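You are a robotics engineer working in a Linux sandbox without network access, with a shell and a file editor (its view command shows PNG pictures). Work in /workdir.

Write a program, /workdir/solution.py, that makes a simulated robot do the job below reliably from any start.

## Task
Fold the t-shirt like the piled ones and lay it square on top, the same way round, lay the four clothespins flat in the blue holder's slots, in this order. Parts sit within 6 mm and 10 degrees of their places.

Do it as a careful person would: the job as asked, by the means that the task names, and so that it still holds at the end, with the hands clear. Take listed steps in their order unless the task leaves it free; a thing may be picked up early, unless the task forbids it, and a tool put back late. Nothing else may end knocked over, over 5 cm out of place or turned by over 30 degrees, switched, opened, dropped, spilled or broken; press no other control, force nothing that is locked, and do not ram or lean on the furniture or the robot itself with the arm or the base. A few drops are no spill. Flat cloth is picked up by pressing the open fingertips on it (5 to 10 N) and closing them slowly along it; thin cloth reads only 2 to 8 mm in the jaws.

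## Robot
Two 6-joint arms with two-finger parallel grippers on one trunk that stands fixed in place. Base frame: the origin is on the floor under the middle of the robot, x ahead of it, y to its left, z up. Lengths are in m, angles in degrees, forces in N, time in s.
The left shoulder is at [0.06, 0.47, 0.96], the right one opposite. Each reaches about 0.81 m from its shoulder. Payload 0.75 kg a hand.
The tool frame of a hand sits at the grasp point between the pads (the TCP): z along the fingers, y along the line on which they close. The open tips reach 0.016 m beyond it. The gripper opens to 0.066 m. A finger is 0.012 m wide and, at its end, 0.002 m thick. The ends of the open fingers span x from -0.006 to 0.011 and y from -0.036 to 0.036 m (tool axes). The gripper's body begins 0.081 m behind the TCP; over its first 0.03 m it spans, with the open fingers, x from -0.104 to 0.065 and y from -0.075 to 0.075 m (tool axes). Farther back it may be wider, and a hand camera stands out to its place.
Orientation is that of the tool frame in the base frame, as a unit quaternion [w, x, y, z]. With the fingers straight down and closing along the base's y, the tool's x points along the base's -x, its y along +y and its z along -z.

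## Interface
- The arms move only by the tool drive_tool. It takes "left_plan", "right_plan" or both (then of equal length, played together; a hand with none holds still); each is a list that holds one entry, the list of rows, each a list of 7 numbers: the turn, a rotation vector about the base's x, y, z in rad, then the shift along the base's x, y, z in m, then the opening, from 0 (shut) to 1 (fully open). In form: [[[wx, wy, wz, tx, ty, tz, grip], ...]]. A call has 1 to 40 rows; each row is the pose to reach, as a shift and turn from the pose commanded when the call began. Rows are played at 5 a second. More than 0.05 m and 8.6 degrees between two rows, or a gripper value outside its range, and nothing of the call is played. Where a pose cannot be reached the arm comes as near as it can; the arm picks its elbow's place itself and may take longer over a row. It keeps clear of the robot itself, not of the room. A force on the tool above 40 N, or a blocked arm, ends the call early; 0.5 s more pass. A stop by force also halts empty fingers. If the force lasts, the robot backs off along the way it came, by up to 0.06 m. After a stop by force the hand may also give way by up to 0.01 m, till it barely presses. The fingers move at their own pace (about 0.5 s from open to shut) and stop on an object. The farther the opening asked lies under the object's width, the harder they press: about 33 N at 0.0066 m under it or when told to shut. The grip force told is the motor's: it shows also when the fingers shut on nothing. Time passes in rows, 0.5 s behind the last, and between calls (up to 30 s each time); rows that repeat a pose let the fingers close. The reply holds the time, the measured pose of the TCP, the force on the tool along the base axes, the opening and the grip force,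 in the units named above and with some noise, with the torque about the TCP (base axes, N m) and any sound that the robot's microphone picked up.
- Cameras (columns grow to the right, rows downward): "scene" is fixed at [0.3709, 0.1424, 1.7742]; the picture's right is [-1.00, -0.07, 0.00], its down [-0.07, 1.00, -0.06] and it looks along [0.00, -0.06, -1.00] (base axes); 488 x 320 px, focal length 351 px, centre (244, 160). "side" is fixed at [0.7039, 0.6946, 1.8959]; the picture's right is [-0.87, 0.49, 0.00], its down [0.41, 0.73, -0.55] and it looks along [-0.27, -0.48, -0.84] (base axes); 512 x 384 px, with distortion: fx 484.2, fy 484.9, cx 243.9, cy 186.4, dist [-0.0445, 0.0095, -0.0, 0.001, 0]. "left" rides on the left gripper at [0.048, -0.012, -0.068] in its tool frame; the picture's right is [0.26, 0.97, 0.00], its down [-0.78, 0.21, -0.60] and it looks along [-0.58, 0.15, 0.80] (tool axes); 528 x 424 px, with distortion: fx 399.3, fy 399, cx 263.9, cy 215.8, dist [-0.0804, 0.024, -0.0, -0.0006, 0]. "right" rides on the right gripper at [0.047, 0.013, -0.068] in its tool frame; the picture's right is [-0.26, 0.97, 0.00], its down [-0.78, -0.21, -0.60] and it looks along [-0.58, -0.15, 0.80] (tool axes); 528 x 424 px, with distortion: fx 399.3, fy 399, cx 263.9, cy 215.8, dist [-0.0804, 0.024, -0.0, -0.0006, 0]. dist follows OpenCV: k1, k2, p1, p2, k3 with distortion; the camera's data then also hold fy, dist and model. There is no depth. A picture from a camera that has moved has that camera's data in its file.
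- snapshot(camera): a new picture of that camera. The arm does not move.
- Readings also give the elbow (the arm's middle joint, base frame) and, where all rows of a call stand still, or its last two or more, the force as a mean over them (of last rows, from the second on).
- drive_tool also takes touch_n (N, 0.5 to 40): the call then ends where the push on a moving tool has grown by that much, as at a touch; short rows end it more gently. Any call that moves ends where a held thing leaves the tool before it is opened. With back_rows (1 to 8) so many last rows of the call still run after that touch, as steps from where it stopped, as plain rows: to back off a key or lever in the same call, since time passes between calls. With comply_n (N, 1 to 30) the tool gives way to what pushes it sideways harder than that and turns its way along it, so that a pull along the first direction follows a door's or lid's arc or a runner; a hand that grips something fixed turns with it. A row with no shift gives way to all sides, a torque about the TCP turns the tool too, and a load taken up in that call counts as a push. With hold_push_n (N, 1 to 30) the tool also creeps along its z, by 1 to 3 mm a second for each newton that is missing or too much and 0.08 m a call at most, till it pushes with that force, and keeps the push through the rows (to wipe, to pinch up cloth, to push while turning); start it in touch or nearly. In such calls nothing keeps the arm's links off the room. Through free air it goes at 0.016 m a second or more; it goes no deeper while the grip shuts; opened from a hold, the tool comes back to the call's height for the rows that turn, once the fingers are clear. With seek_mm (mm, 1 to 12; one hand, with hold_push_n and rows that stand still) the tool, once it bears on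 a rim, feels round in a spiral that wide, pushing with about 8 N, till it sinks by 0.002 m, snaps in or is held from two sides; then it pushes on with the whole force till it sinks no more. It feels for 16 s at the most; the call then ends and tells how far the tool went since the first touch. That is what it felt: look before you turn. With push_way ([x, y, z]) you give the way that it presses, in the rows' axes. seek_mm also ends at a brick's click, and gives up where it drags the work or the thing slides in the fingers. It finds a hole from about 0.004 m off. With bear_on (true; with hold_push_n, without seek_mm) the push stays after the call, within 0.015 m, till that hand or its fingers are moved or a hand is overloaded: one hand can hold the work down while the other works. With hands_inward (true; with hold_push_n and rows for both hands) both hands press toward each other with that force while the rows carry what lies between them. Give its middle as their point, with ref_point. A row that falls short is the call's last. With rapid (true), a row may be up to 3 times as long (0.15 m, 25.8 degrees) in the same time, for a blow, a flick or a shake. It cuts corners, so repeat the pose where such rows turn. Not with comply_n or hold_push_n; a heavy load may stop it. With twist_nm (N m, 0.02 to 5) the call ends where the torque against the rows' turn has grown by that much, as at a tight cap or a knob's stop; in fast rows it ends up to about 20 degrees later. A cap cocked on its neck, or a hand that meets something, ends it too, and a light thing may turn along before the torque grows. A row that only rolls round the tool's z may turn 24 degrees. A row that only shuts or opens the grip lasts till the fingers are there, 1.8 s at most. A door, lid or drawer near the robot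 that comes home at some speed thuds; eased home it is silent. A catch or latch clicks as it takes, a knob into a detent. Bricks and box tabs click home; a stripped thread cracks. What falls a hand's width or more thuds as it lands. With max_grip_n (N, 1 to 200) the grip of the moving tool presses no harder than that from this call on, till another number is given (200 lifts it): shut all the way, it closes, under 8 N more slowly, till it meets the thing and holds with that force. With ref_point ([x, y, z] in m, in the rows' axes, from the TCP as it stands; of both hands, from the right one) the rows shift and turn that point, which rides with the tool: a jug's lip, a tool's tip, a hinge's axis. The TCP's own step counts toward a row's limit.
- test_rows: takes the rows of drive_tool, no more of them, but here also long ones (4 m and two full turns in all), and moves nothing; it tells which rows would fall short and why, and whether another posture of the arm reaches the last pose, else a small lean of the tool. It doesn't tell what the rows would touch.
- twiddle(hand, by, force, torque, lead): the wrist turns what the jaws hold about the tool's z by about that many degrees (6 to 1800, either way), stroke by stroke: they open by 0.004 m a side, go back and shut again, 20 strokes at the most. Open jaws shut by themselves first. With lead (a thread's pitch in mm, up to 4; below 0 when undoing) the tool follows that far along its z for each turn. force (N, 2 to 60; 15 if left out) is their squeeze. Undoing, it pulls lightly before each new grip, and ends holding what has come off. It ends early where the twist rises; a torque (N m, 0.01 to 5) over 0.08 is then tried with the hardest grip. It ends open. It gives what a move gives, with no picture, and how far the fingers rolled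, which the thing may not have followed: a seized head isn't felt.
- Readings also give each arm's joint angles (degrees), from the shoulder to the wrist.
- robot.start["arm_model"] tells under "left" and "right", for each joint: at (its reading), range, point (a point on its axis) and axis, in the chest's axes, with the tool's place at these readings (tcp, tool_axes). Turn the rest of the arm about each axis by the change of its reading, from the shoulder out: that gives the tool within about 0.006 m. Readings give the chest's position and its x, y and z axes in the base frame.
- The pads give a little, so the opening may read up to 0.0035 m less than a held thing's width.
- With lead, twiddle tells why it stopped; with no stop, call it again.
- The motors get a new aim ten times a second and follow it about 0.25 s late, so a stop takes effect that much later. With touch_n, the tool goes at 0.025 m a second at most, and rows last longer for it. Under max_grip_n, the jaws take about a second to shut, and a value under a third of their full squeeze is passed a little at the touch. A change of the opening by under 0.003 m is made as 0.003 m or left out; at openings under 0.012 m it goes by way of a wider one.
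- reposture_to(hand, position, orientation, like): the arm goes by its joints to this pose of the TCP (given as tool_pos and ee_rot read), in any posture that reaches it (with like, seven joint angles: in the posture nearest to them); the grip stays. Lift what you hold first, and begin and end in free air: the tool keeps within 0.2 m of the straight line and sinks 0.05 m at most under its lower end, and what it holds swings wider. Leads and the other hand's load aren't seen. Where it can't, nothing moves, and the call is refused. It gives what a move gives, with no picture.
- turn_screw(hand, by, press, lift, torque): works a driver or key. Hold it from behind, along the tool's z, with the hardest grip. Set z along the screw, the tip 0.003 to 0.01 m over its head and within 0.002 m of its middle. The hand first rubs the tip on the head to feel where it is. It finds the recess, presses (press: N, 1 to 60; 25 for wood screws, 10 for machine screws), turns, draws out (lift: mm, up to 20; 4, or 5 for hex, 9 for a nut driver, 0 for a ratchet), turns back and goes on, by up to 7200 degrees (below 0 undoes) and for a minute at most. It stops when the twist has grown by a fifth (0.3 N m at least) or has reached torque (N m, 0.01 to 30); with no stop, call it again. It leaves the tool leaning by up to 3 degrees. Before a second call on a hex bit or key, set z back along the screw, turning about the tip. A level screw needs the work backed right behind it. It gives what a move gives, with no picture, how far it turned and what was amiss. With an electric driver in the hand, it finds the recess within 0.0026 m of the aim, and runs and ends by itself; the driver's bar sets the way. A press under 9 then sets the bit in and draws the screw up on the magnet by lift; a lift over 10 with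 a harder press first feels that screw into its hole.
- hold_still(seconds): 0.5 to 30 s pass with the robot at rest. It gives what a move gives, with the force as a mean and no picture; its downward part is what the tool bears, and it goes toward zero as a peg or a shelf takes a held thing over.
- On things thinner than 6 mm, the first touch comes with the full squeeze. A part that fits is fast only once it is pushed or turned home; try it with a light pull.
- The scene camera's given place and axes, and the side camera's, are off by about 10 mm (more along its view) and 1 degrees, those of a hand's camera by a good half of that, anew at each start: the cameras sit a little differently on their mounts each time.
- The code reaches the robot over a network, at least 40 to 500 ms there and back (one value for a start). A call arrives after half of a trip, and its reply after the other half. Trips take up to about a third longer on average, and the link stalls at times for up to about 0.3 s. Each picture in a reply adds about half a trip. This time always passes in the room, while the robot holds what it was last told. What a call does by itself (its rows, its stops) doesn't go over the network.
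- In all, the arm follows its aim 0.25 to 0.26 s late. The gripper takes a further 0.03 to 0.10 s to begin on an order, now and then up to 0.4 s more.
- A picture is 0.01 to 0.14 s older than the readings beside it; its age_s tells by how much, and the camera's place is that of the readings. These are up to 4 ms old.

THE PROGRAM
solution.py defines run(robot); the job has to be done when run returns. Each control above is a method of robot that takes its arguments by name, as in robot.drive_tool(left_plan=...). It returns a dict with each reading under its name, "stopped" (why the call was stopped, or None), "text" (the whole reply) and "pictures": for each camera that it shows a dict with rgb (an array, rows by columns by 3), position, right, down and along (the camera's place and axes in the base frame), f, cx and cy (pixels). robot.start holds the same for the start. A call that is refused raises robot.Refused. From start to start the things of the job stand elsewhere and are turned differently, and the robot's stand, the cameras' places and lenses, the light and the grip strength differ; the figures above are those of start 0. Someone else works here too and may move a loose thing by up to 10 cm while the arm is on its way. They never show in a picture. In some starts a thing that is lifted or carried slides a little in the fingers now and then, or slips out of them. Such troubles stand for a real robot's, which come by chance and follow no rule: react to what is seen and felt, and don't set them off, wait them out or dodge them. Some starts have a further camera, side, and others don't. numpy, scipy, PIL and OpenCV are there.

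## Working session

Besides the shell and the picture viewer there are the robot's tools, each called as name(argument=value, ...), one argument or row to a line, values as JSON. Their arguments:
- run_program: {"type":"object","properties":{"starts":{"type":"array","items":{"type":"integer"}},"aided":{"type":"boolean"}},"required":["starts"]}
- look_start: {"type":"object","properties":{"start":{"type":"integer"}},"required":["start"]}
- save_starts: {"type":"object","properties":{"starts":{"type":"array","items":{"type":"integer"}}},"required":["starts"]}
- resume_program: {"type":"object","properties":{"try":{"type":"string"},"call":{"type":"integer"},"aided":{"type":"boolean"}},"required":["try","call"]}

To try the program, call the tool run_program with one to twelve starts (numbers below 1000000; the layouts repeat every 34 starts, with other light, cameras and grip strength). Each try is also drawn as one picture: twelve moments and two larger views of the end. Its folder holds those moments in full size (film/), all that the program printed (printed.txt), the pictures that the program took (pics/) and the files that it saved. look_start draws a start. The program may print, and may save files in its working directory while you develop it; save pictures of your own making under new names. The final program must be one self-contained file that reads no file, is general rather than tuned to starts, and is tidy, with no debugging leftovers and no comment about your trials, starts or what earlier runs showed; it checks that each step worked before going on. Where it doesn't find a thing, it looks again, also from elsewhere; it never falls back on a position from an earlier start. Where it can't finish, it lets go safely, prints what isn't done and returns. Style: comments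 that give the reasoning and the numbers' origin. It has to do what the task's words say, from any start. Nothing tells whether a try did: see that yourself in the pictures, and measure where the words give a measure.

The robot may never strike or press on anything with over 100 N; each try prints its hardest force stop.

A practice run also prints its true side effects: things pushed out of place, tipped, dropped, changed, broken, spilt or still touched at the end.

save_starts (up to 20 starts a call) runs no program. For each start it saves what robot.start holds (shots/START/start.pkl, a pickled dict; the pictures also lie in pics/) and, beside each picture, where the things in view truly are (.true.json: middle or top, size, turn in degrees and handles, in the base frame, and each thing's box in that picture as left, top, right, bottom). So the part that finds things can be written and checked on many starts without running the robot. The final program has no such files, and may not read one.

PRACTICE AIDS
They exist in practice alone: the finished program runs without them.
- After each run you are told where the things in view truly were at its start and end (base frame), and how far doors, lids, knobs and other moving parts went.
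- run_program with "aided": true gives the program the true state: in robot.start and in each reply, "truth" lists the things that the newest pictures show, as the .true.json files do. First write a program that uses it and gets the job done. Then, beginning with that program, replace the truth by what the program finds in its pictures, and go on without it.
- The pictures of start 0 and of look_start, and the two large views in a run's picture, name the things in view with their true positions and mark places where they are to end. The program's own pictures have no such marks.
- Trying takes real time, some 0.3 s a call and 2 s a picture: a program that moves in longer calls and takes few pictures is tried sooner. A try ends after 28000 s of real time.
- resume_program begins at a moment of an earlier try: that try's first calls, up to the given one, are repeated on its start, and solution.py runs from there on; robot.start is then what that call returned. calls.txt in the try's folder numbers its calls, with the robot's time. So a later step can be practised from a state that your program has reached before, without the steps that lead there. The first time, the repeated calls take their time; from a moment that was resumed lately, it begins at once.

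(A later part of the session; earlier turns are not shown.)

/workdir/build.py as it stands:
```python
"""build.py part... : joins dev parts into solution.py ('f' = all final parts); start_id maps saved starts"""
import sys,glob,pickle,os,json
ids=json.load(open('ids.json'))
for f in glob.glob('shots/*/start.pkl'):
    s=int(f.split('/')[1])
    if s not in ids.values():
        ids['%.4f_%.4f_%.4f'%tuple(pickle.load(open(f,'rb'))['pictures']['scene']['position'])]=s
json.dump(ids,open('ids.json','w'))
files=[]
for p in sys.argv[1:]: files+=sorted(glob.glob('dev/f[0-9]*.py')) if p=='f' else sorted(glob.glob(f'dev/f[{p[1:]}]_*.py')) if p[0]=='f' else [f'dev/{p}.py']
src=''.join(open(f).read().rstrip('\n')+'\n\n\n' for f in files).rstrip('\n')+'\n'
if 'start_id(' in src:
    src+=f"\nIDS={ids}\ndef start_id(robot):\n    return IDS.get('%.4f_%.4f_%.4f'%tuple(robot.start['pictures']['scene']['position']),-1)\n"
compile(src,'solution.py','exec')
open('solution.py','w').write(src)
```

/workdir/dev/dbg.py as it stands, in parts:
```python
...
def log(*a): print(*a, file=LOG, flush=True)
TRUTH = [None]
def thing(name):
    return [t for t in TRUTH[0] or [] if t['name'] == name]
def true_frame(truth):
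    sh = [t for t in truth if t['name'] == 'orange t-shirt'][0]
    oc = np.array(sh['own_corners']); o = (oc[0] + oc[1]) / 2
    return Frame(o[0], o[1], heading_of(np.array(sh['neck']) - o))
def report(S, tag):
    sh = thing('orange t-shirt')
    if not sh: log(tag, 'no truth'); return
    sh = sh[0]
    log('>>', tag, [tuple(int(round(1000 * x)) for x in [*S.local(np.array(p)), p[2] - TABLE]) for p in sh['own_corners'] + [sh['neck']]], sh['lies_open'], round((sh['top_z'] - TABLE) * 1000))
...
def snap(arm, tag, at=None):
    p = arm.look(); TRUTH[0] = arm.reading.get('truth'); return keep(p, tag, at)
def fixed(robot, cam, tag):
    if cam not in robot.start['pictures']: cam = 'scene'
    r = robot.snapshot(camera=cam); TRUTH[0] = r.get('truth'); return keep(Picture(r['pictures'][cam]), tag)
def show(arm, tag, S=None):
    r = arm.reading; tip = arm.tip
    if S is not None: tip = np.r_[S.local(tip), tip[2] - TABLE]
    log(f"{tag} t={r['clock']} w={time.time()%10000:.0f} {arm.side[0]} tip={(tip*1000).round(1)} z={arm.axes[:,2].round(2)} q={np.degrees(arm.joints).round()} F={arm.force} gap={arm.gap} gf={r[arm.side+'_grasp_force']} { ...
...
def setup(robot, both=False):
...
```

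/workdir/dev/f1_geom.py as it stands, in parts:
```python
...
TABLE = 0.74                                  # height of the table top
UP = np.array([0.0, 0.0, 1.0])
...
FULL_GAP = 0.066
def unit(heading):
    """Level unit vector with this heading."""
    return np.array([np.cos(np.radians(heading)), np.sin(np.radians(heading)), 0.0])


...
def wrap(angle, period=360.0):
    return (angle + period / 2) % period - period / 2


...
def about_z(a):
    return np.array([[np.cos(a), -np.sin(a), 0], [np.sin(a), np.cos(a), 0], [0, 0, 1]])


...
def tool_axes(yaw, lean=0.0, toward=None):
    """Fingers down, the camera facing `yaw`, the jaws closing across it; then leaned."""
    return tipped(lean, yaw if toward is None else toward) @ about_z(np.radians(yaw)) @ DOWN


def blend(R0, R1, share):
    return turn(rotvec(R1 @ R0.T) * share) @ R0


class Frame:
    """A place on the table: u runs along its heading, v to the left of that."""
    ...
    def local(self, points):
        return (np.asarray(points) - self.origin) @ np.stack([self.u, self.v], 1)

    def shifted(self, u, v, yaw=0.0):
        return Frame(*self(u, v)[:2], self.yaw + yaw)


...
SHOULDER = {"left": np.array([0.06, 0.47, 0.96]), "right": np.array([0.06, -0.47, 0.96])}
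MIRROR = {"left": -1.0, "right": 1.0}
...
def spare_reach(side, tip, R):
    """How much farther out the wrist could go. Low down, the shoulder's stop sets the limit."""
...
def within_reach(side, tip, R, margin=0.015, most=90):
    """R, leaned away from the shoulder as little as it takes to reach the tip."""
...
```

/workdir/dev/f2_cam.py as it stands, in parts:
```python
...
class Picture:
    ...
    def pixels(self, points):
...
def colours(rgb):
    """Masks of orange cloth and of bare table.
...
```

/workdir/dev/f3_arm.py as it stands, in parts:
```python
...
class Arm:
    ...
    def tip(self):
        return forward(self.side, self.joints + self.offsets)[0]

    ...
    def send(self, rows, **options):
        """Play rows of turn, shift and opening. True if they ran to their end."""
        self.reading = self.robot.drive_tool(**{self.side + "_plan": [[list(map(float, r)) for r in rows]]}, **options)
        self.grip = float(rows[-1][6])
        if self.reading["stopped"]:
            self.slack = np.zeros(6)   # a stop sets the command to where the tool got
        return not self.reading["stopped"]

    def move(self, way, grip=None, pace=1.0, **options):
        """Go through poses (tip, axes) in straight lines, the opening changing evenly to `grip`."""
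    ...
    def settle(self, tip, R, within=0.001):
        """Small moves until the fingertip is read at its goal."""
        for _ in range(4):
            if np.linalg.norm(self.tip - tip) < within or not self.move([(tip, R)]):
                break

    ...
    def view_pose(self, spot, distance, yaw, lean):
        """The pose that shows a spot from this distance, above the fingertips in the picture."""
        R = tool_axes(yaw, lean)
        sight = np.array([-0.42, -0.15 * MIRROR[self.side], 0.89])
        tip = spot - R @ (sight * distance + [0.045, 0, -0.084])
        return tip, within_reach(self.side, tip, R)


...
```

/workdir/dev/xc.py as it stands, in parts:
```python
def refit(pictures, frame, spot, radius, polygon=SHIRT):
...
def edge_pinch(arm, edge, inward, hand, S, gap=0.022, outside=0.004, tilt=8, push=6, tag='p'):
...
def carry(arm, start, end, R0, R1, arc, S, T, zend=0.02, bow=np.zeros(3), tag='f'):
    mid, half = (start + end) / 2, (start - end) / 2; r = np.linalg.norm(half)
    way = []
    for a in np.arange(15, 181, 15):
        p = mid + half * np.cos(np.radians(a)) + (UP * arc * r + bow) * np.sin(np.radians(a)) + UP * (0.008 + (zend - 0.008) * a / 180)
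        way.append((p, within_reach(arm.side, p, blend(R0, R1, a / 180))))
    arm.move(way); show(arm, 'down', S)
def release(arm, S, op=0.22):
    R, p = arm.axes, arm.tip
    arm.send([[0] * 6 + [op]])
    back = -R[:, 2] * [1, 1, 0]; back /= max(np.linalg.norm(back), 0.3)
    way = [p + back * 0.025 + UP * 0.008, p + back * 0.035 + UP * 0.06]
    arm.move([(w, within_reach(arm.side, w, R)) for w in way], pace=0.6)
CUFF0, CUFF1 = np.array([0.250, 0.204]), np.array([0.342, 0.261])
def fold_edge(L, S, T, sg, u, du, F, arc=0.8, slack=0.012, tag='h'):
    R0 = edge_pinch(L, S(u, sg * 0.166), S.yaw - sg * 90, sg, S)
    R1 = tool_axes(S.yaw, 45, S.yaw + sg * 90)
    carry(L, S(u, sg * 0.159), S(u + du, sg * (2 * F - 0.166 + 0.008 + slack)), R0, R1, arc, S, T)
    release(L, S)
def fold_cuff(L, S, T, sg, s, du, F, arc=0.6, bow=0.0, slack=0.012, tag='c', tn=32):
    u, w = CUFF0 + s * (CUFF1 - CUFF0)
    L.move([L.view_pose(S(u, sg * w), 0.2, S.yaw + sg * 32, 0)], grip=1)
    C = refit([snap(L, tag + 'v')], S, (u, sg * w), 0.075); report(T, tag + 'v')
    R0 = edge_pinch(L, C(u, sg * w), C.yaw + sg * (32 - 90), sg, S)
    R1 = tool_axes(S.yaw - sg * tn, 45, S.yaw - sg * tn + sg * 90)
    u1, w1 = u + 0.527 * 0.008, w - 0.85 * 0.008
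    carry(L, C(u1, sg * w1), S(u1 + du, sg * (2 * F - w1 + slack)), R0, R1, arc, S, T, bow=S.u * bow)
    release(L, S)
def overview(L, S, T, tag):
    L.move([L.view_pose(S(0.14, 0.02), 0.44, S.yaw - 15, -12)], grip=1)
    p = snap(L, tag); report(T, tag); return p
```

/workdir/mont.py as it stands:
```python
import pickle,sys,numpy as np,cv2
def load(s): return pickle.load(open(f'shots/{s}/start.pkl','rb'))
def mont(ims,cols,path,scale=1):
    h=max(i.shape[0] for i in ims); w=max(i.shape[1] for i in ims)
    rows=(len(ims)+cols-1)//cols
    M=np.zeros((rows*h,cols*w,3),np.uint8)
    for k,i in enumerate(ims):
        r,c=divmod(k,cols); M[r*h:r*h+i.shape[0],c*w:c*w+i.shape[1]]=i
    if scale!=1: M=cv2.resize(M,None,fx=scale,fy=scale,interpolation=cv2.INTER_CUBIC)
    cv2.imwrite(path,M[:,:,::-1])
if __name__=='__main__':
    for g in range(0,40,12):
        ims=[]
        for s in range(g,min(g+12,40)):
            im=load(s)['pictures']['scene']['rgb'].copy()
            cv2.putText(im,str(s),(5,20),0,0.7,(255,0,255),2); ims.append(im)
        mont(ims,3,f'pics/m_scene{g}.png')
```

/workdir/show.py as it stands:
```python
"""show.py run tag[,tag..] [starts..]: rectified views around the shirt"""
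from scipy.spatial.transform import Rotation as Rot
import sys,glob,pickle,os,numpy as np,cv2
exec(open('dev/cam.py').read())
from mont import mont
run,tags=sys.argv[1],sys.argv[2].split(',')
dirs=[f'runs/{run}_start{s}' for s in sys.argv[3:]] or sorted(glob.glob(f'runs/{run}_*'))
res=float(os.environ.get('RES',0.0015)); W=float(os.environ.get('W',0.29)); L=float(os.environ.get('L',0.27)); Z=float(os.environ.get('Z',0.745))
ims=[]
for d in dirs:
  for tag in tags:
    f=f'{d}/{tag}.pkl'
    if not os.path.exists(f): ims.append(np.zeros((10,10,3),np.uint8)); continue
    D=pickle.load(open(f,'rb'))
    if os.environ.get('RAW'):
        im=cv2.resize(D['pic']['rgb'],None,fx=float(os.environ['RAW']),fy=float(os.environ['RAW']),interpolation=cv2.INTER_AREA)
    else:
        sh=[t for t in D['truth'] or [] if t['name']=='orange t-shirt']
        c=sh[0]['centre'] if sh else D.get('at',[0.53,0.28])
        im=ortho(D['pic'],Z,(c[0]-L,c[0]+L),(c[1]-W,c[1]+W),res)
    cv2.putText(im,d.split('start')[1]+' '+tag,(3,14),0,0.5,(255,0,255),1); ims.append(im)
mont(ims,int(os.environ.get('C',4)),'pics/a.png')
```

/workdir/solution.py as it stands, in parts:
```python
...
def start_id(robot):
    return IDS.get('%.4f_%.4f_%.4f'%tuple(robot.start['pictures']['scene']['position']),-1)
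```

View /workdir/pics/a.png

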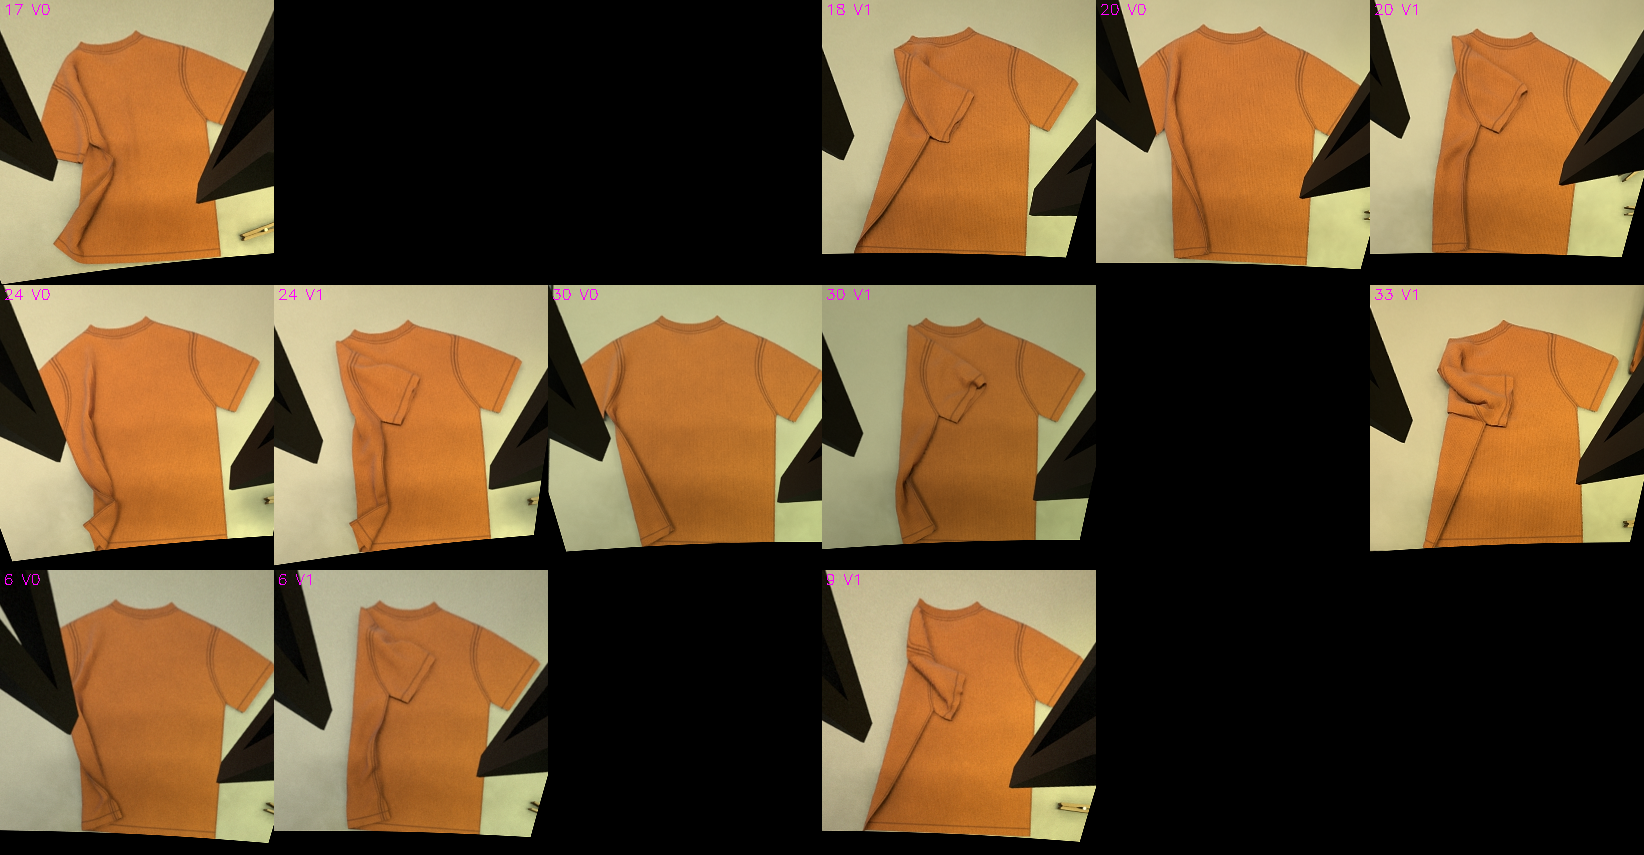

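```bash
cd /workdir
python3 - <<'E'
s=open('/workdir/dev/xc.py').read()
s=s.replace("""    arm.move(way); show(arm, 'down', S)
""","""    arm.move(way[:-1]); arm.move(way[-1:]); show(arm, 'down', S)
""")
s=s.replace("def fold_cuff(L, S, T, sg, s, du, F, arc=0.6, bow=0.0, slack=0.012, tag='c', tn=32):\n    u, w = CUFF0 + s * (CUFF1 - CUFF0)\n    L.move([L.view_pose(S(u, sg * w), 0.2, S.yaw + sg * 32, 0)], grip=1)\n    C = refit([snap(L, tag + 'v')], S, (u, sg * w), 0.075)",
"def fold_cuff(L, S, T, sg, s, du, F, arc=0.6, bow=0.0, slack=0.012, tag='c', tn=32):\n    u, w = CUFF0 + s * (CUFF1 - CUFF0)\n    L.move([L.view_pose(S(u - 0.03, sg * (w - 0.02)), 0.22, S.yaw + sg * 32, 0)], grip=1)\n    C = refit([snap(L, tag + 'v')], S.shifted(-0.035 + sg * w * sg * 0.21, -sg * 0.02 - sg * 0.21 * u, sg * 12), (u, sg * w), 0.075)")
s+='''
def blob(p, near, z, yaw):
    res = 0.002; g = np.arange(-0.35, 0.35, res); F = Frame(near[0], near[1], yaw)
    U, V = np.meshgrid(g, g, indexing='ij'); uv = p.pixels(F.origin + U[..., None] * F.u + V[..., None] * F.v + UP * z).astype(np.float32)
    m = cv2.remap(colours(p.rgb)[0].astype(np.uint8), uv[..., 0], uv[..., 1], cv2.INTER_NEAREST)
    m = cv2.morphologyEx(m, cv2.MORPH_CLOSE, np.ones((5, 5), np.uint8))
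    cs = [c for c in cv2.findContours(m, cv2.RETR_EXTERNAL, cv2.CHAIN_APPROX_NONE)[0] if cv2.contourArea(c) > 1500]
    c = max(cs, key=lambda c: cv2.pointPolygonTest(c, (175, 175), True))
    (cv_, cu), (a, b), ang = cv2.minAreaRect(c)
    d = wrap(-ang, 90); e = np.array([np.cos(np.radians(d)), np.sin(np.radians(d))]); P = c[:, 0, ::-1] * res - 0.35
    pu, pv = P @ e, P @ [-e[1], e[0]]
    B = F.shifted(0, 0, d).shifted(pu.min(), (pv.min() + pv.max()) / 2)
    log('  blob', B.origin.round(3), round(B.yaw, 1), 'len', round(np.ptp(pu), 3), 'wid', round(np.ptp(pv), 3), 'fill', round(cv2.contourArea(c) / a / b, 2))
    return B, np.ptp(pu), np.ptp(pv)
def park(arm):
    t = arm.tip; p = np.array([0.3, -0.52 * MIRROR[arm.side], 1.02]); up = np.r_[t[:2], max(t[2], 0.9)]
    arm.move([(up, within_reach(arm.side, up, arm.axes)), (p, tool_axes(0))], grip=1)
'''
open('/workdir/dev/xc.py','w').write(s)
E
cat > dev/x3.py <<'E'
V = {  # hem u, du, F ; cuff arc ; cross arc ; scoop gap, depth ; lay lean0, overshoot
 9:  (0.02, 0.0, 0.088, 0.5, 0.80, 0.045, 0.012, 60, 0.03),
 18: (0.035, 0.0, 0.088, 0.5, 0.65, 0.045, 0.012, 80, 0.0),
 33: (0.02, 0.008, 0.088, 0.6, 0.80, 0.055, 0.018, 80, -0.03),
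 30: (0.035, 0.008, 0.088, 0.6, 0.65, 0.055, 0.018, 60, 0.0),
 6:  (0.02, 0.0, 0.08, 0.4, 0.80, 0.035, 0.008, 80, 0.03),
 24: (0.035, 0.0, 0.08, 0.5, 0.65, 0.035, 0.008, 45, 0.03),
 7: (0.02, 0.0, 0.088, 0.5, 0.8, 0.045, 0.012, 85, -0.05),
 0: (0.02, 0.0, 0.088, 0.5, 0.8, 0.045, 0.012, 85, -0.05),
}
def run(robot):
    L, Rt, S0, T = setup(robot, True); S = S0
    v = V[start_id(robot)]; log(v); hu, hdu, F, carc, xarc, sgap, sdepth, lean0, over = v
    TRUTH[0] = robot.start['truth']
    for cam in ('scene', 'side'):
        if not thing('folded orange t-shirt'): fixed(robot, cam, 'tmp')
    pile = max(thing('folded orange t-shirt'), key=lambda t: t['centre'][2])
    c = S0(*T.local(np.array(pile['centre']))); P = Frame(c[0], c[1], pile['yaw'] + 90 + S0.yaw - T.yaw).shifted(-0.1145, 0)
    fold_edge(L, S, T, 1, hu, hdu, F - 0.004); S = S.shifted(-0.008, 0.008)
    fold_cuff(L, S, T, 1, 0.5, 0, F, carc, tag='cl'); overview(L, S, T, 'V1')
    L.move([L.view_pose(S(0.04, -0.13), 0.22, S.yaw, -10)], grip=1)
    S = refit([snap(L, 'hr')], S, (0, -0.166), 0.12)
    fold_edge(L, S, T, -1, hu, hdu, F - 0.004); S = S.shifted(-0.008, -0.008)
    fold_cuff(L, S, T, -1, 0.5, 0, F, carc, tag='cr')
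    B, ln, wd = blob(overview(L, S, T, 'V2'), S(0.22, 0), 0.006, S.yaw)
    # cross fold
    L.move([L.view_pose(B(0.0, 0), 0.2, B.yaw - 90, 0)], grip=1)
    H = refit([snap(L, 'hh')], B, (0, 0), 0.03, np.array([[0, -0.2], [0.3, -0.2], [0.3, 0.2], [0, 0.2]]))
    R0 = edge_pinch(L, H(0, 0), H.yaw, -1, B, gap=0.026)
    back = float(np.clip(np.linalg.norm((B(0.42, 0) - SHOULDER['left'])[:2]) - 0.53, 0, 0.19)); log('back', back)
    Rv = tool_axes(B.yaw - 90)
    L.move([(B(0.02, 0, 0.05), R0), (B(0.05, 0, 0.11), Rv), (B(0.06 - back, 0, 0.15), Rv)], pace=0.7); show(L, 'towed', B)
    n0 = np.array(thing('orange t-shirt')[0]['neck']) if thing('orange t-shirt') else None
    fixed(robot, 'side', 'tow'); report(T, 'tow')
    sh = thing('orange t-shirt')[0]; C = B.shifted(B.local(S0(*T.local(np.array(sh['neck']))))[0] - 0.434, 0); log('slid', B.local(C.origin))
    R1 = tool_axes(B.yaw - 90, 40, B.yaw + 180); way = []
    for a in np.arange(60, 181, 12):
        p = C(0.21 - 0.2 * np.cos(np.radians(a)), 0, 0.2 * xarc * np.sin(np.radians(a)) + 0.04 * a / 180)
        way.append((p, within_reach('left', p, blend(Rv, R1, (a - 60) / 120))))
    L.move(way[:4], pace=0.8); fixed(robot, 'side', 'mid'); L.move(way[4:-1], pace=0.8); L.move(way[-1:]); show(L, 'down', C)
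    release(L, C)
    L.move([L.view_pose(C(0.3, 0), 0.33, C.yaw, -5)], grip=1)
    B, ln, wd = blob(snap(L, 'V3'), C(0.32, 0), 0.012, C.yaw); report(T, 'V3'); fixed(robot, 'side', 'V3s')
    # slide and turn
    edge_x = T.origin[0] - 0.05
    gx = max(edge_x + 0.08, 0.33); G = Frame(gx, -0.47 + np.sqrt(0.70 ** 2 - (gx - 0.06) ** 2), 65)
    c0, c1 = B(0.11, 0), G(0.11, 0)
    L.move([(c0 + UP * 0.06, tool_axes(B.yaw - 30))]); L.move([(c0 + UP * 0.018, tool_axes(B.yaw - 30))])
    L.send([[0] * 6 + [1]] * 5, hold_push_n=4, push_way=[0, 0, -1]); show(L, 'press', B); snap(L, 'press')
    z = (L.tip[2] - TABLE) * UP; R = L.axes
    L.move([(c1 + z, about_z(np.radians(G.yaw - B.yaw)) @ R)], pace=0.5, hold_push_n=4, push_way=[0, 0, -1]); show(L, 'slid', G)
    L.move([(L.tip + UP * 0.06, L.axes)])
    L.move([L.view_pose(G(0.1, 0), 0.33, 0, -5)], grip=1)
    B, ln, wd = blob(snap(L, 'V4'), G(0.11, 0), 0.012, G.yaw); report(T, 'V4')
    park(L)
    # scoop
    lean = 42; R = tool_axes(B.yaw - 90, lean, B.yaw); yv = -R[:, 1] * np.sign(R[2, 1])   # toward the lower finger
    low = B(sdepth - 0.008, 0, 0.002); tip = low - yv * sgap / 2; log('spare', spare_reach('right', tip, R))
    Rt.move([(tip - B.u * 0.04 + UP * 0.1, R)], grip=sgap / FULL_GAP)
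    Rt.move([(tip - B.u * 0.025 + UP * 0.02, R)]); Rt.move([(tip - B.u * 0.022 + UP * 0.004, R)]); snap(Rt, 's0'); show(Rt, 's0', B)
    Rt.move([(tip, R)], pace=0.3); snap(Rt, 's1'); show(Rt, 's1', B)
    Rt.send([[0] * 6 + [0]]); snap(Rt, 's2'); show(Rt, 's2', B)
    Rv = tool_axes(B.yaw - 90)
    way = [tip + UP * 0.08, B(0.0, 0, 0.2), B(-0.05, 0, 0.29)]
    Rt.move([(p, within_reach('right', p, R)) for p in way], pace=0.7); show(Rt, 'hang', B); fixed(robot, 'side', 'hang')
    hub = SHOULDER['right'] + unit(40) * 0.47; hub[2] = TABLE + 0.31
    Rt.move([(hub, Rv)], pace=0.7)
    Rt.move([(hub, tool_axes(y)) for y in np.linspace(B.yaw - 90, P.yaw + 90, 6)[1:]], pace=0.8); show(Rt, 'turned', B); fixed(robot, 'side', 'turned')
    L.move([L.view_pose(P(0.12, 0, 0.12), 0.5, P.yaw - 80, 40)]); snap(L, 'y0')
    def at(u, h, lean):
        p = P(u, 0, 0.042 + h); R = tool_axes(P.yaw + 90, lean, P.yaw)
        while spare_reach('right', p, R) < 0.008: p = p - P.u * 0.003
        return p, R
    Rt.move([at(0.21 + over, 0.25, lean0)], pace=0.7); show(Rt, 'over', P); snap(L, 'y1')
    path = [at(0.015 + (0.195 + over) * (1 - t), 0.02 + 0.19 * (1 - t) ** 0.8 * (1 - 0.0 * t), lean0 + (55 - lean0) * t) for t in np.linspace(0, 1, 9)]
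    Rt.move(path[:3], pace=0.6); show(Rt, 'y2', P); snap(L, 'y2')
    Rt.move(path[3:6], pace=0.6); snap(L, 'y3')
    Rt.move(path[6:], pace=0.6); Rt.settle(*path[-1], 0.003); show(Rt, 'laid', P); snap(L, 'y4')
    R, p = Rt.axes, Rt.tip
    Rt.send([[0] * 6 + [0.4]]); Rt.move([(p - P.u * 0.04 + UP * 0.005, R), (p - P.u * 0.06 + UP * 0.1, R)], pace=0.5); snap(L, 'y5')
    Rt.move([Rt.view_pose(P(0.1, 0, 0.05), 0.33, P.yaw, -5)], grip=1); snap(Rt, 'V5'); report(T, 'V5')
E
python3 build.py f dbg xc x3
```

```text
(no output)
```

run_program(
  starts=[9,18,33,30,6,24,7,0],
  aided=true,
)

```text
start 9: the program ran to its end; ended at 239 s after 141 calls; force stops 0; side effects: none; picture: runs/011_start9/film.png
truly, at the start (base frame, m): orange t-shirt middle [0.452, 0.281, 0.742], its own corners (two of the hem, then the upper outer ends) [[0.214, 0.124, 0.742], [0.228, 0.457, 0.742], [0.577, 0.528, 0.743], [0.556, 0.024, 0.743]], the middle of its top edge [0.655, 0.273, 0.742], 100% lying open; blue holder middle [0.286, -0.257, 0.746], turned -179.0 degrees; clothespin middle [0.271, 0.03, 0.748], turned 84.0 degrees; clothespin middle [0.253, -0.106, 0.748], turned -101.0 degrees; clothespin middle [0.33, -0.106, 0.748], turned 127.0 degrees; clothespin middle [0.439, 0.002, 0.748], turned 161.0 degrees; folded orange t-shirt middle [0.508, -0.198, 0.771], turned -87.0 degrees; folded orange t-shirt middle [0.519, -0.192, 0.75], turned -89.0 degrees
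truly, at the end (base frame, m): orange t-shirt middle [0.372, 0.277, 0.749], its own corners (two of the hem, then the upper outer ends) [[0.188, 0.215, 0.745], [0.241, 0.432, 0.751], [0.336, 0.466, 0.741], [0.492, 0.285, 0.747]], the middle of its top edge [0.544, 0.304, 0.742], 58% lying open; blue holder middle [0.286, -0.257, 0.746], turned -179.0 degrees; clothespin middle [0.271, 0.03, 0.748], turned 84.0 degrees; clothespin middle [0.253, -0.106, 0.748], turned -101.0 degrees; clothespin middle [0.33, -0.106, 0.748], turned 127.0 degrees; clothespin middle [0.439, 0.002, 0.748], turned 161.0 degrees; folded orange t-shirt middle [0.508, -0.198, 0.771], turned -87.0 degrees; folded orange t-shirt middle [0.519, -0.192, 0.75], turned -89.0 degrees

start 18: the program ran to its end; ended at 229 s after 141 calls; force stops 0; side effects: none; picture: runs/011_start18/film.png
truly, at the start (base frame, m): orange t-shirt middle [0.47, 0.326, 0.742], its own corners (two of the hem, then the upper outer ends) [[0.23, 0.172, 0.742], [0.248, 0.505, 0.742], [0.599, 0.571, 0.743], [0.571, 0.068, 0.743]], the middle of its top edge [0.672, 0.315, 0.742], 100% lying open; blue holder middle [0.283, -0.195, 0.746], turned -92.0 degrees; clothespin middle [0.401, -0.199, 0.748], turned -113.0 degrees; clothespin middle [0.281, 0.02, 0.748], turned -68.0 degrees; clothespin middle [0.348, -0.021, 0.748], turned 95.0 degrees; clothespin middle [0.399, 0.018, 0.748], turned -74.0 degrees; folded orange t-shirt middle [0.584, -0.099, 0.771], turned -115.0 degrees; folded orange t-shirt middle [0.593, -0.094, 0.75], turned -117.0 degrees
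truly, at the end (base frame, m): orange t-shirt middle [0.538, -0.111, 0.795], its own corners (two of the hem, then the upper outer ends) [[0.508, -0.088, 0.835], [0.704, -0.121, 0.777], [0.47, -0.093, 0.787], [0.444, -0.099, 0.8]], the middle of its top edge [0.414, -0.13, 0.743], 27% lying open; blue holder middle [0.283, -0.195, 0.746], turned -92.0 degrees; clothespin middle [0.401, -0.199, 0.748], turned -113.0 degrees; clothespin middle [0.281, 0.02, 0.748], turned -68.0 degrees; clothespin middle [0.348, -0.022, 0.748], turned 95.0 degrees; clothespin middle [0.399, 0.018, 0.748], turned -74.0 degrees; folded orange t-shirt middle [0.584, -0.099, 0.771], turned -115.0 degrees; folded orange t-shirt middle [0.593, -0.094, 0.75], turned -117.0 degrees

start 33: the program ran to its end; ended at 210 s after 135 calls; force stops 0; side effects: none; picture: runs/011_start33/film.png
truly, at the start (base frame, m): orange t-shirt middle [0.438, 0.225, 0.742], its own corners (two of the hem, then the upper outer ends) [[0.209, 0.056, 0.742], [0.204, 0.389, 0.742], [0.55, 0.479, 0.743], [0.556, -0.023, 0.743]], the middle of its top edge [0.641, 0.228, 0.742], 100% lying open; blue holder middle [0.286, -0.255, 0.746], turned -79.0 degrees; clothespin middle [0.251, -0.063, 0.748], turned 94.0 degrees; clothespin middle [0.302, -0.114, 0.748], turned -94.0 degrees; clothespin middle [0.354, -0.117, 0.748], turned 87.0 degrees; clothespin middle [0.411, -0.098, 0.748], turned -64.0 degrees; folded orange t-shirt middle [0.604, -0.144, 0.771], turned -105.0 degrees; folded orange t-shirt middle [0.614, -0.143, 0.75], turned -107.0 degrees
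truly, at the end (base frame, m): orange t-shirt middle [0.555, -0.118, 0.798], its own corners (two of the hem, then the upper outer ends) [[0.552, -0.13, 0.826], [0.741, -0.124, 0.795], [0.51, -0.146, 0.8], [0.46, -0.148, 0.788]], the middle of its top edge [0.431, -0.084, 0.75], 22% lying open; blue holder middle [0.286, -0.255, 0.746], turned -79.0 degrees; clothespin middle [0.251, -0.063, 0.748], turned 94.0 degrees; clothespin middle [0.302, -0.114, 0.748], turned -94.0 degrees; clothespin middle [0.354, -0.117, 0.748], turned 87.0 degrees; clothespin middle [0.427, -0.1, 0.748], turned -46.0 degrees; folded orange t-shirt middle [0.604, -0.144, 0.771], turned -105.0 degrees; folded orange t-shirt middle [0.614, -0.143, 0.75], turned -107.0 degrees

start 30: the program ran to its end; ended at 208 s after 136 calls; force stops 0; side effects: none; picture: runs/011_start30/film.png
truly, at the start (base frame, m): orange t-shirt middle [0.497, 0.295, 0.742], its own corners (two of the hem, then the upper outer ends) [[0.271, 0.121, 0.742], [0.26, 0.454, 0.742], [0.603, 0.552, 0.743], [0.621, 0.047, 0.743]], the middle of its top edge [0.7, 0.303, 0.742], 100% lying open; blue holder middle [0.283, -0.248, 0.746], turned 13.0 degrees; clothespin middle [0.373, -0.021, 0.748], turned 61.0 degrees; clothespin middle [0.281, -0.11, 0.748], turned -83.0 degrees; clothespin middle [0.265, -0.026, 0.748], turned 180.0 degrees; clothespin middle [0.377, -0.097, 0.748], turned 11.0 degrees; folded orange t-shirt middle [0.59, -0.137, 0.771], turned -105.0 degrees; folded orange t-shirt middle [0.599, -0.137, 0.75], turned -108.0 degrees
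truly, at the end (base frame, m): orange t-shirt middle [0.535, -0.144, 0.794], its own corners (two of the hem, then the upper outer ends) [[0.513, -0.168, 0.837], [0.558, -0.253, 0.742], [0.525, -0.077, 0.791], [0.478, -0.161, 0.808]], the middle of its top edge [0.431, -0.065, 0.744], 27% lying open; blue holder middle [0.283, -0.248, 0.746], turned 13.0 degrees; clothespin middle [0.373, -0.021, 0.748], turned 61.0 degrees; clothespin middle [0.285, -0.123, 0.748], turned -90.0 degrees; clothespin middle [0.323, -0.078, 0.748], turned 172.0 degrees; clothespin middle [0.377, -0.098, 0.748], turned 11.0 degrees; folded orange t-shirt middle [0.59, -0.137, 0.771], turned -105.0 degrees; folded orange t-shirt middle [0.599, -0.137, 0.75], turned -108.0 degrees

start 6: the program ran to its end; ended at 274 s after 142 calls; force stops 1, the hardest at 40 N; side effects: none; picture: runs/011_start6/film.png
truly, at the start (base frame, m): orange t-shirt middle [0.494, 0.239, 0.742], its own corners (two of the hem, then the upper outer ends) [[0.255, 0.083, 0.742], [0.271, 0.416, 0.742], [0.621, 0.485, 0.743], [0.597, -0.019, 0.743]], the middle of its top edge [0.697, 0.229, 0.742], 100% lying open; blue holder middle [0.322, -0.287, 0.746], turned 168.0 degrees; clothespin middle [0.298, -0.042, 0.748], turned -112.0 degrees; clothespin middle [0.266, -0.176, 0.748], turned -16.0 degrees; clothespin middle [0.41, -0.047, 0.748], turned 104.0 degrees; clothespin middle [0.344, -0.157, 0.748], turned -94.0 degrees; folded orange t-shirt middle [0.603, -0.251, 0.771], turned -79.0 degrees; folded orange t-shirt middle [0.614, -0.238, 0.75], turned -82.0 degrees
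truly, at the end (base frame, m): orange t-shirt middle [0.363, 0.254, 0.749], its own corners (two of the hem, then the upper outer ends) [[0.246, 0.09, 0.762], [0.251, 0.086, 0.749], [0.459, 0.311, 0.761], [0.371, 0.372, 0.764]], the middle of its top edge [0.462, 0.423, 0.742], 46% lying open; blue holder middle [0.322, -0.287, 0.746], turned 168.0 degrees; clothespin middle [0.298, -0.042, 0.748], turned -112.0 degrees; clothespin middle [0.266, -0.176, 0.748], turned -16.0 degrees; clothespin middle [0.41, -0.047, 0.748], turned 104.0 degrees; clothespin middle [0.344, -0.157, 0.748], turned -94.0 degrees; folded orange t-shirt middle [0.603, -0.251, 0.771], turned -79.0 degrees; folded orange t-shirt middle [0.614, -0.238, 0.75], turned -82.0 degrees

start 24: the program ran to its end; ended at 229 s after 136 calls; force stops 1, the hardest at 40 N; side effects: none; picture: runs/011_start24/film.png
truly, at the start (base frame, m): orange t-shirt middle [0.503, 0.28, 0.742], its own corners (two of the hem, then the upper outer ends) [[0.286, 0.094, 0.742], [0.258, 0.426, 0.742], [0.596, 0.541, 0.743], [0.639, 0.038, 0.743]], the middle of its top edge [0.705, 0.297, 0.742], 100% lying open; blue holder middle [0.308, -0.233, 0.746], turned 22.0 degrees; clothespin middle [0.234, -0.026, 0.748], turned 75.0 degrees; clothespin middle [0.293, -0.071, 0.748], turned -89.0 degrees; clothespin middle [0.37, -0.014, 0.748], turned 102.0 degrees; clothespin middle [0.503, -0.037, 0.748], turned 16.0 degrees; folded orange t-shirt middle [0.527, -0.201, 0.771], turned -86.0 degrees; folded orange t-shirt middle [0.54, -0.195, 0.75], turned -88.0 degrees
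truly, at the end (base frame, m): orange t-shirt middle [0.551, -0.195, 0.805], its own corners (two of the hem, then the upper outer ends) [[0.611, -0.138, 0.784], [0.605, -0.222, 0.796], [0.636, -0.167, 0.787], [0.643, -0.189, 0.785]], the middle of its top edge [0.64, -0.213, 0.79], 22% lying open; blue holder middle [0.308, -0.233, 0.746], turned 22.0 degrees; clothespin middle [0.234, -0.026, 0.748], turned 75.0 degrees; clothespin middle [0.293, -0.071, 0.748], turned -89.0 degrees; clothespin middle [0.37, -0.014, 0.748], turned 102.0 degrees; clothespin middle [0.503, -0.037, 0.748], turned 16.0 degrees; folded orange t-shirt middle [0.527, -0.201, 0.771], turned -86.0 degrees; folded orange t-shirt middle [0.54, -0.195, 0.75], turned -88.0 degrees

start 7: the program ran to its end; ended at 255 s after 135 calls; force stops 0; side effects: none; picture: runs/011_start7/film.png
truly, at the start (base frame, m): orange t-shirt middle [0.591, 0.224, 0.742], its own corners (two of the hem, then the upper outer ends) [[0.344, 0.081, 0.742], [0.377, 0.413, 0.742], [0.73, 0.464, 0.743], [0.681, -0.038, 0.743]], the middle of its top edge [0.793, 0.205, 0.742], 100% lying open; blue holder middle [0.397, -0.291, 0.746], turned -90.0 degrees; clothespin middle [0.339, -0.139, 0.748], turned -91.0 degrees; clothespin middle [0.411, -0.025, 0.748], turned -121.0 degrees; clothespin middle [0.502, -0.282, 0.748], turned -96.0 degrees; clothespin middle [0.492, -0.131, 0.748], turned -128.0 degrees; folded orange t-shirt middle [0.732, -0.201, 0.771], turned -84.0 degrees
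truly, at the end (base frame, m): orange t-shirt middle [0.719, -0.186, 0.803], its own corners (two of the hem, then the upper outer ends) [[0.79, -0.195, 0.783], [0.734, -0.18, 0.783], [0.797, -0.147, 0.791], [0.799, -0.193, 0.791]], the middle of its top edge [0.817, -0.213, 0.794], 23% lying open; blue holder middle [0.397, -0.291, 0.746], turned -90.0 degrees; clothespin middle [0.339, -0.139, 0.748], turned -91.0 degrees; clothespin middle [0.411, -0.025, 0.748], turned -121.0 degrees; clothespin middle [0.502, -0.282, 0.748], turned -96.0 degrees; clothespin middle [0.492, -0.131, 0.748], turned -128.0 degrees; folded orange t-shirt middle [0.732, -0.201, 0.771], turned -84.0 degrees; folded orange t-shirt middle [0.744, -0.193, 0.75], turned -87.0 degrees

start 0: the program ran to its end; ended at 220 s after 135 calls; force stops 0; side effects: none; picture: runs/011_start0/film.png
truly, at the start (base frame, m): orange t-shirt middle [0.581, 0.391, 0.742], its own corners (two of the hem, then the upper outer ends) [[0.353, 0.22, 0.742], [0.346, 0.553, 0.742], [0.691, 0.646, 0.743], [0.701, 0.141, 0.743]], the middle of its top edge [0.784, 0.395, 0.742], 100% lying open; blue holder middle [0.405, -0.156, 0.746], turned -85.0 degrees; clothespin middle [0.363, -0.016, 0.748], turned 87.0 degrees; clothespin middle [0.309, -0.093, 0.748], turned 89.0 degrees; clothespin middle [0.469, -0.035, 0.748], turned 138.0 degrees; clothespin middle [0.467, 0.111, 0.748], turned -178.0 degrees; folded orange t-shirt middle [0.677, -0.062, 0.771], turned -59.0 degrees; folded orange t-shirt middle [0.682, -0.057, 0.75], turned -61.0 degrees
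truly, at the end (base frame, m): orange t-shirt middle [0.651, -0.08, 0.806], its own corners (two of the hem, then the upper outer ends) [[0.688, 0.006, 0.787], [0.669, -0.096, 0.783], [0.682, -0.011, 0.821], [0.668, -0.104, 0.797]], the middle of its top edge [0.703, -0.025, 0.784], 22% lying open; blue holder middle [0.405, -0.156, 0.746], turned -85.0 degrees; clothespin middle [0.363, -0.016, 0.748], turned 87.0 degrees; clothespin middle [0.309, -0.093, 0.748], turned 89.0 degrees; clothespin middle [0.469, -0.035, 0.748], turned 138.0 degrees; clothespin middle [0.467, 0.111, 0.748], turned -178.0 degrees; folded orange t-shirt middle [0.677, -0.062, 0.771], turned -59.0 degrees; folded orange t-shirt middle [0.682, -0.057, 0.75], turned -61.0 degrees
```

```bash
cd /workdir && grep -e '>> V' -e ^pinch -e blob -e ^s2 -e back runs/011_*/log.txt | sed 's/runs.011_start//; s/.log.txt//; s/t=.* [lr] tip/tip/; s/z=.*gap=/gap=/' | cut -c1-130; C=8 RES=0.0022 W=0.22 L=0.27 python3 show.py 011 V2,V3,V4,V5
```

```text
0:pinch tip=[ 23.6 159.7   3.3] gap=0.0023 gf=11.4 
0:pinch tip=[257.5 181.6   3. ] gap=0.0096 gf=0.3 stopped in row 6 (left hand): the held thing left the tool; the comman
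0:>> V1 [(-6, -166, 2), (6, 5, 18), (327, -58, 9), (345, -242, 2), (419, 13, 2)] 0.77 39
0:pinch tip=[  21.7 -160.6    2.3] gap=0.0023 gf=9.3 
0:pinch tip=[ 252.4 -179.1    3.5] gap=0.0026 gf=15.3 
0:>> V2 [(-8, -24, 18), (-7, 3, 20), (313, -46, 9), (307, 65, 24), (397, 29, 2)] 0.5 36
0:  blob [0.346 0.362 0.74 ] 4.6 len 0.427 wid 0.184 fill 0.93
0:pinch tip=[16.6 -0.3  3.1] gap=0.0042 gf=11.2 
0:back 0.1782869455106867
0:  blob [0.356 0.366 0.74 ] 4.6 len 0.216 wid 0.194 fill 0.9
0:>> V3 [(139, -66, 20), (161, 15, 6), (112, -67, 8), (113, 45, 18), (200, 6, 2)] 0.26 46
0:  blob [0.387 0.151 0.74 ] 63.9 len 0.212 wid 0.196 fill 0.82
0:>> V4 [(139, -121, 18), (80, -62, 6), (125, -145, 7), (29, -85, 11), (108, -33, 2)] 0.27 43
0:s2 tip=[23.9 -2.4 14.4] gap=0.004 gf=32.9 
0:>> V5 [(331, -387, 47), (310, -489, 43), (325, -404, 81), (309, -497, 57), (345, -418, 44)] 0.22 98
18:pinch tip=[ 36.7 157.6   2.2] gap=0.002 gf=33.0 
18:pinch tip=[262.3 201.2   2.9] gap=0.0031 gf=10.1 
18:>> V1 [(-6, -163, 2), (10, 16, 17), (327, -52, 13), (345, -243, 2), (418, 14, 2)] 0.75 36
18:pinch tip=[  36.  -158.8    4.2] gap=0.0024 gf=8.8 
18:pinch tip=[ 259.7 -193.2    4.8] gap=0.0027 gf=16.1 
18:>> V2 [(3, -19, 27), (3, 10, 18), (313, -55, 11), (320, 50, 23), (408, 0, 2)] 0.49 35
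18:  blob [0.232 0.34  0.74 ] -2.5 len 0.426 wid 0.184 fill 0.91
18:pinch tip=[ 0.1  6.6 16.5] gap=0.0258 gf=0.0 
18:back 0.08018284995245906
18:  blob [0.388 0.334 0.74 ] -2.5 len 0.268 wid 0.182 fill 0.83
18:>> V3 [(3, -19, 27), (4, 9, 17), (313, -55, 11), (320, 50, 23), (408, 0, 2)] 0.49 35
18:  blob [0.27  0.122 0.74 ] 56.7 len 0.346 wid 0.182 fill 0.69
18:>> V4 [(-17, -228, 29), (-50, -200, 7), (214, -32, 11), (122, 23, 19), (211, 77, 2)] 0.47 50
18:s2 tip=[22.  -1.5 15.8] gap=0.0034 gf=32.7 
18:>> V5 [(292, -411, 95), (489, -434, 37), (254, -418, 47), (228, -426, 60), (200, -458, 3)] 0.27 105
24:pinch tip=[ 33.7 157.5   2.7] gap=0.0019 gf=28.3 
24:pinch tip=[251.8 175.    3.9] gap=0.0043 gf=1.7 stopped in row 7 (left hand): the held thing left the tool; the comman
24:>> V1 [(-4, -163, 2), (9, 6, 16), (311, -58, 33), (346, -244, 2), (421, 11, 2)] 0.75 34
24:pinch tip=[  39.5 -160.5    5.7] gap=0.0035 gf=4.2 
24:pinch tip=[ 250.  -189.6    6.2] gap=0.003 gf=7.6 
24:>> V2 [(0, -6, 18), (-2, 5, 16), (278, -18, 25), (315, 63, 26), (407, 21, 2)] 0.48 41
24:  blob [0.253 0.251 0.74 ] 10.1 len 0.43 wid 0.174 fill 0.91
24:pinch tip=[14.5  1.7  4.9] gap=0.0057 gf=5.7 
24:back 0.0938485375332968
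24:  blob [0.341 0.274 0.74 ] 11.5 len 0.221 wid 0.192 fill 0.85
24:>> V3 [(264, 8, 4), (171, 3, 18), (170, -30, 21), (205, 54, 11), (294, 13, 2)] 0.26 45
24:  blob [0.34  0.178 0.74 ] 65.6 len 0.218 wid 0.18 fill 0.85
24:>> V4 [(167, 61, 4), (115, -14, 14), (142, -34, 13), (95, 45, 10), (182, 89, 2)] 0.26 43
24:s2 tip=[ 1.6 -1.1 15.2] gap=0.0019 gf=28.2 
24:>> V5 [(304, -425, 44), (291, -509, 56), (326, -456, 47), (331, -479, 45), (326, -503, 50)] 0.22 108
30:pinch tip=[ 37.5 157.7   3.3] gap=0.0014 gf=32.4 
30:pinch tip=[271.3 190.8   5.4] gap=0.0026 gf=14.7 
30:>> V1 [(-3, -170, 2), (17, 7, 16), (327, -54, 16), (348, -245, 2), (422, 11, 2)] 0.77 38
30:pinch tip=[  36.2 -168.6    3.8] gap=0.002 gf=4.7 
30:pinch tip=[ 276.2 -178.2    5. ] gap=0.002 gf=31.6 
30:>> V2 [(10, -15, 17), (8, 5, 16), (318, -45, 13), (303, 64, 23), (410, 25, 2)] 0.51 38
30:  blob [0.256 0.271 0.74 ] 5.4 len 0.43 wid 0.191 fill 0.89
30:pinch tip=[11.5 -1.6  7.6] gap=0.0255 gf=0.2 
30:back 0.10404260153512246
30:  blob [0.428 0.288 0.74 ] 6.5 len 0.255 wid 0.187 fill 0.82
30:>> V3 [(7, -14, 14), (7, 5, 16), (318, -45, 13), (303, 64, 23), (410, 25, 2)] 0.51 38
30:  blob [0.265 0.148 0.74 ] 50.6 len 0.324 wid 0.197 fill 0.64
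30:>> V4 [(-67, -153, 15), (-87, -131, 11), (184, 3, 12), (87, 48, 24), (179, 116, 2)] 0.47 41
30:s2 tip=[27.5  5.2 17.5] gap=0.0017 gf=28.2 
30:>> V5 [(231, -464, 97), (273, -551, 2), (246, -374, 51), (196, -456, 68), (153, -358, 4)] 0.27 105
33:pinch tip=[ 23.  157.4  11.5] gap=0.0215 gf=0.0 
33:pinch tip=[278.2 192.4   4.1] gap=0.0026 gf=32.7 
33:>> V1 [(0, -167, 2), (17, 61, 12), (297, 9, 36), (348, -248, 3), (431, 6, 2)] 0.75 49
33:pinch tip=[  21.8 -160.6    8.6] gap=0.0221 gf=0.1 
33:pinch tip=[ 271.1 -193.3    6.5] gap=0.002 gf=13.1 
33:>> V2 [(17, -56, 7), (17, 60, 12), (297, 18, 22), (298, -50, 42), (430, 2, 2)] 0.47 44
33:  blob [0.205 0.216 0.74 ] 1.7 len 0.432 wid 0.178 fill 0.86
33:pinch tip=[-29.4  41.   94.3] gap=0.0261 gf=0.1 
33:back 0.08425383988102508
33:  blob [0.37  0.223 0.74 ] 1.7 len 0.268 wid 0.176 fill 0.84
33:>> V3 [(17, -56, 7), (17, 60, 12), (297, 18, 22), (298, -50, 42), (430, 2, 2)] 0.47 44
33:  blob [0.265 0.117 0.74 ] 55.0 len 0.355 wid 0.176 fill 0.69
33:>> V4 [(39, -155, 6), (-35, -68, 1), (178, 81, 16), (228, 43, 40), (262, 177, 2)] 0.46 41
33:s2 tip=[31.9 -0.7 17.9] gap=0.004 gf=33.3 
33:>> V5 [(341, -357, 86), (530, -353, 55), (299, -372, 60), (249, -374, 48), (221, -309, 10)] 0.22 103
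6:pinch tip=[ 24.5 162.1   3.9] gap=0.0022 gf=13.4 
6:pinch tip=[251.3 166.1   6.5] gap=0.0075 gf=1.8 stopped in row 6 (left hand): the held thing left the tool; the comman
6:>> V1 [(-4, -169, 2), (2, -6, 18), (322, -62, 19), (347, -243, 2), (420, 13, 2)] 0.76 37
6:pinch tip=[  22.1 -158.9    5.1] gap=0.0025 gf=8.3 
6:pinch tip=[ 243.8 -199.7    7.5] gap=0.0023 gf=14.1 
6:>> V2 [(-1, 10, 22), (-2, 4, 9), (300, -37, 22), (308, 69, 25), (398, 18, 2)] 0.45 36
6:  blob [0.248 0.252 0.74 ] -0.2 len 0.424 wid 0.17 fill 0.91
6:pinch tip=[ 9.8 -2.3 22.5] gap=0.0264 gf=0.1 
6:back 0.11681775369554748
6:  blob [0.391 0.257 0.74 ] -1.9 len 0.279 wid 0.167 fill 0.85
6:>> V3 [(-1, 10, 22), (-2, 4, 9), (300, -37, 22), (308, 69, 25), (398, 18, 2)] 0.45 36
6:  blob [0.256 0.071 0.74 ] 59.5 len 0.408 wid 0.167 fill 0.67
6:>> V4 [(-9, -160, 22), (-4, -164, 9), (193, 71, 21), (102, 127, 24), (191, 183, 2)] 0.46 37
6:s2 tip=[ 5.7  1.2 29.4] gap=0.0 gf=24.5 
6:>> V5 [(-9, -160, 22), (-4, -164, 9), (193, 71, 21), (102, 127, 24), (191, 183, 2)] 0.46 37
7:pinch tip=[ 21.3 157.2   3.9] gap=0.0016 gf=22.8 
7:pinch tip=[266.4 191.1   3.7] gap=0.0026 gf=22.3 
7:>> V1 [(-7, -192, 2), (3, -12, 14), (321, -67, 13), (344, -254, 2), (408, 2, 2)] 0.77 31
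7:pinch tip=[  19.6 -163.4    3.3] gap=0.0045 gf=2.0 
7:pinch tip=[ 261.9 -190.4    8.2] gap=0.0026 gf=9.4 
7:>> V2 [(-3, -36, 21), (-8, -15, 18), (300, -39, 19), (299, 42, 23), (390, 20, 2)] 0.5 41
7:  blob [0.333 0.217 0.74 ] 3.3 len 0.425 wid 0.184 fill 0.93
7:pinch tip=[18.6  1.2  4.7] gap=0.0035 gf=21.7 
7:back 0.19
7:  blob [0.337 0.222 0.74 ] 3.3 len 0.216 wid 0.194 fill 0.9
7:>> V3 [(176, -15, 7), (150, -5, 12), (104, -73, 15), (102, 13, 19), (192, -7, 2)] 0.27 48
7:  blob [0.391 0.151 0.74 ] 61.6 len 0.216 wid 0.194 fill 0.86
7:>> V4 [(125, 77, 3), (102, 60, 6), (140, -12, 11), (62, 29, 11), (129, 96, 2)] 0.28 44
7:s2 tip=[22.6  0.4 14. ] gap=0.0045 gf=5.2 
7:>> V5 [(470, -398, 43), (413, -389, 43), (473, -350, 51), (479, -396, 51), (499, -414, 54)] 0.23 98
9:pinch tip=[ 18.5 157.8   2.9] gap=0.0022 gf=10.8 
9:pinch tip=[274.4 195.6   5.4] gap=0.0 gf=21.0 
9:>> V1 [(-4, -162, 2), (0, 162, 11), (338, 252, 1), (342, -251, 2), (430, 2, 2)] 1.0 16
9:pinch tip=[  20.5 -158.6   14.2] gap=0.0215 gf=0.0 
9:pinch tip=[ 275.9 -190.     6.8] gap=0.0022 gf=27.1 
9:>> V2 [(11, -60, 7), (0, 162, 11), (340, 252, 2), (372, 10, 9), (428, 1, 2)] 0.76 34
9:  blob [0.218 0.342 0.74 ] -2.8 len 0.44 wid 0.278 fill 0.81
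9:pinch tip=[-17.3  24.8  65.4] gap=0.0259 gf=0.2 
9:back 0.06630516789715579
9:  blob [0.403 0.319 0.74 ] 11.0 len 0.251 wid 0.339 fill 0.69
9:>> V3 [(11, -60, 7), (0, 162, 11), (340, 252, 2), (372, 10, 9), (428, 1, 2)] 0.76 34
9:  blob [0.437 0.164 0.74 ] 104.8 len 0.309 wid 0.308 fill 0.68
9:>> V4 [(-30, -77, 5), (14, 142, 11), (108, 180, 1), (271, 5, 7), (322, 27, 2)] 0.58 51
9:s2 tip=[-32.6  36.3  81.7] gap=0.0 gf=19.8 
9:>> V5 [(-30, -77, 5), (14, 142, 11), (108, 180, 1), (271, 5, 7), (322, 27, 2)] 0.58 51
```

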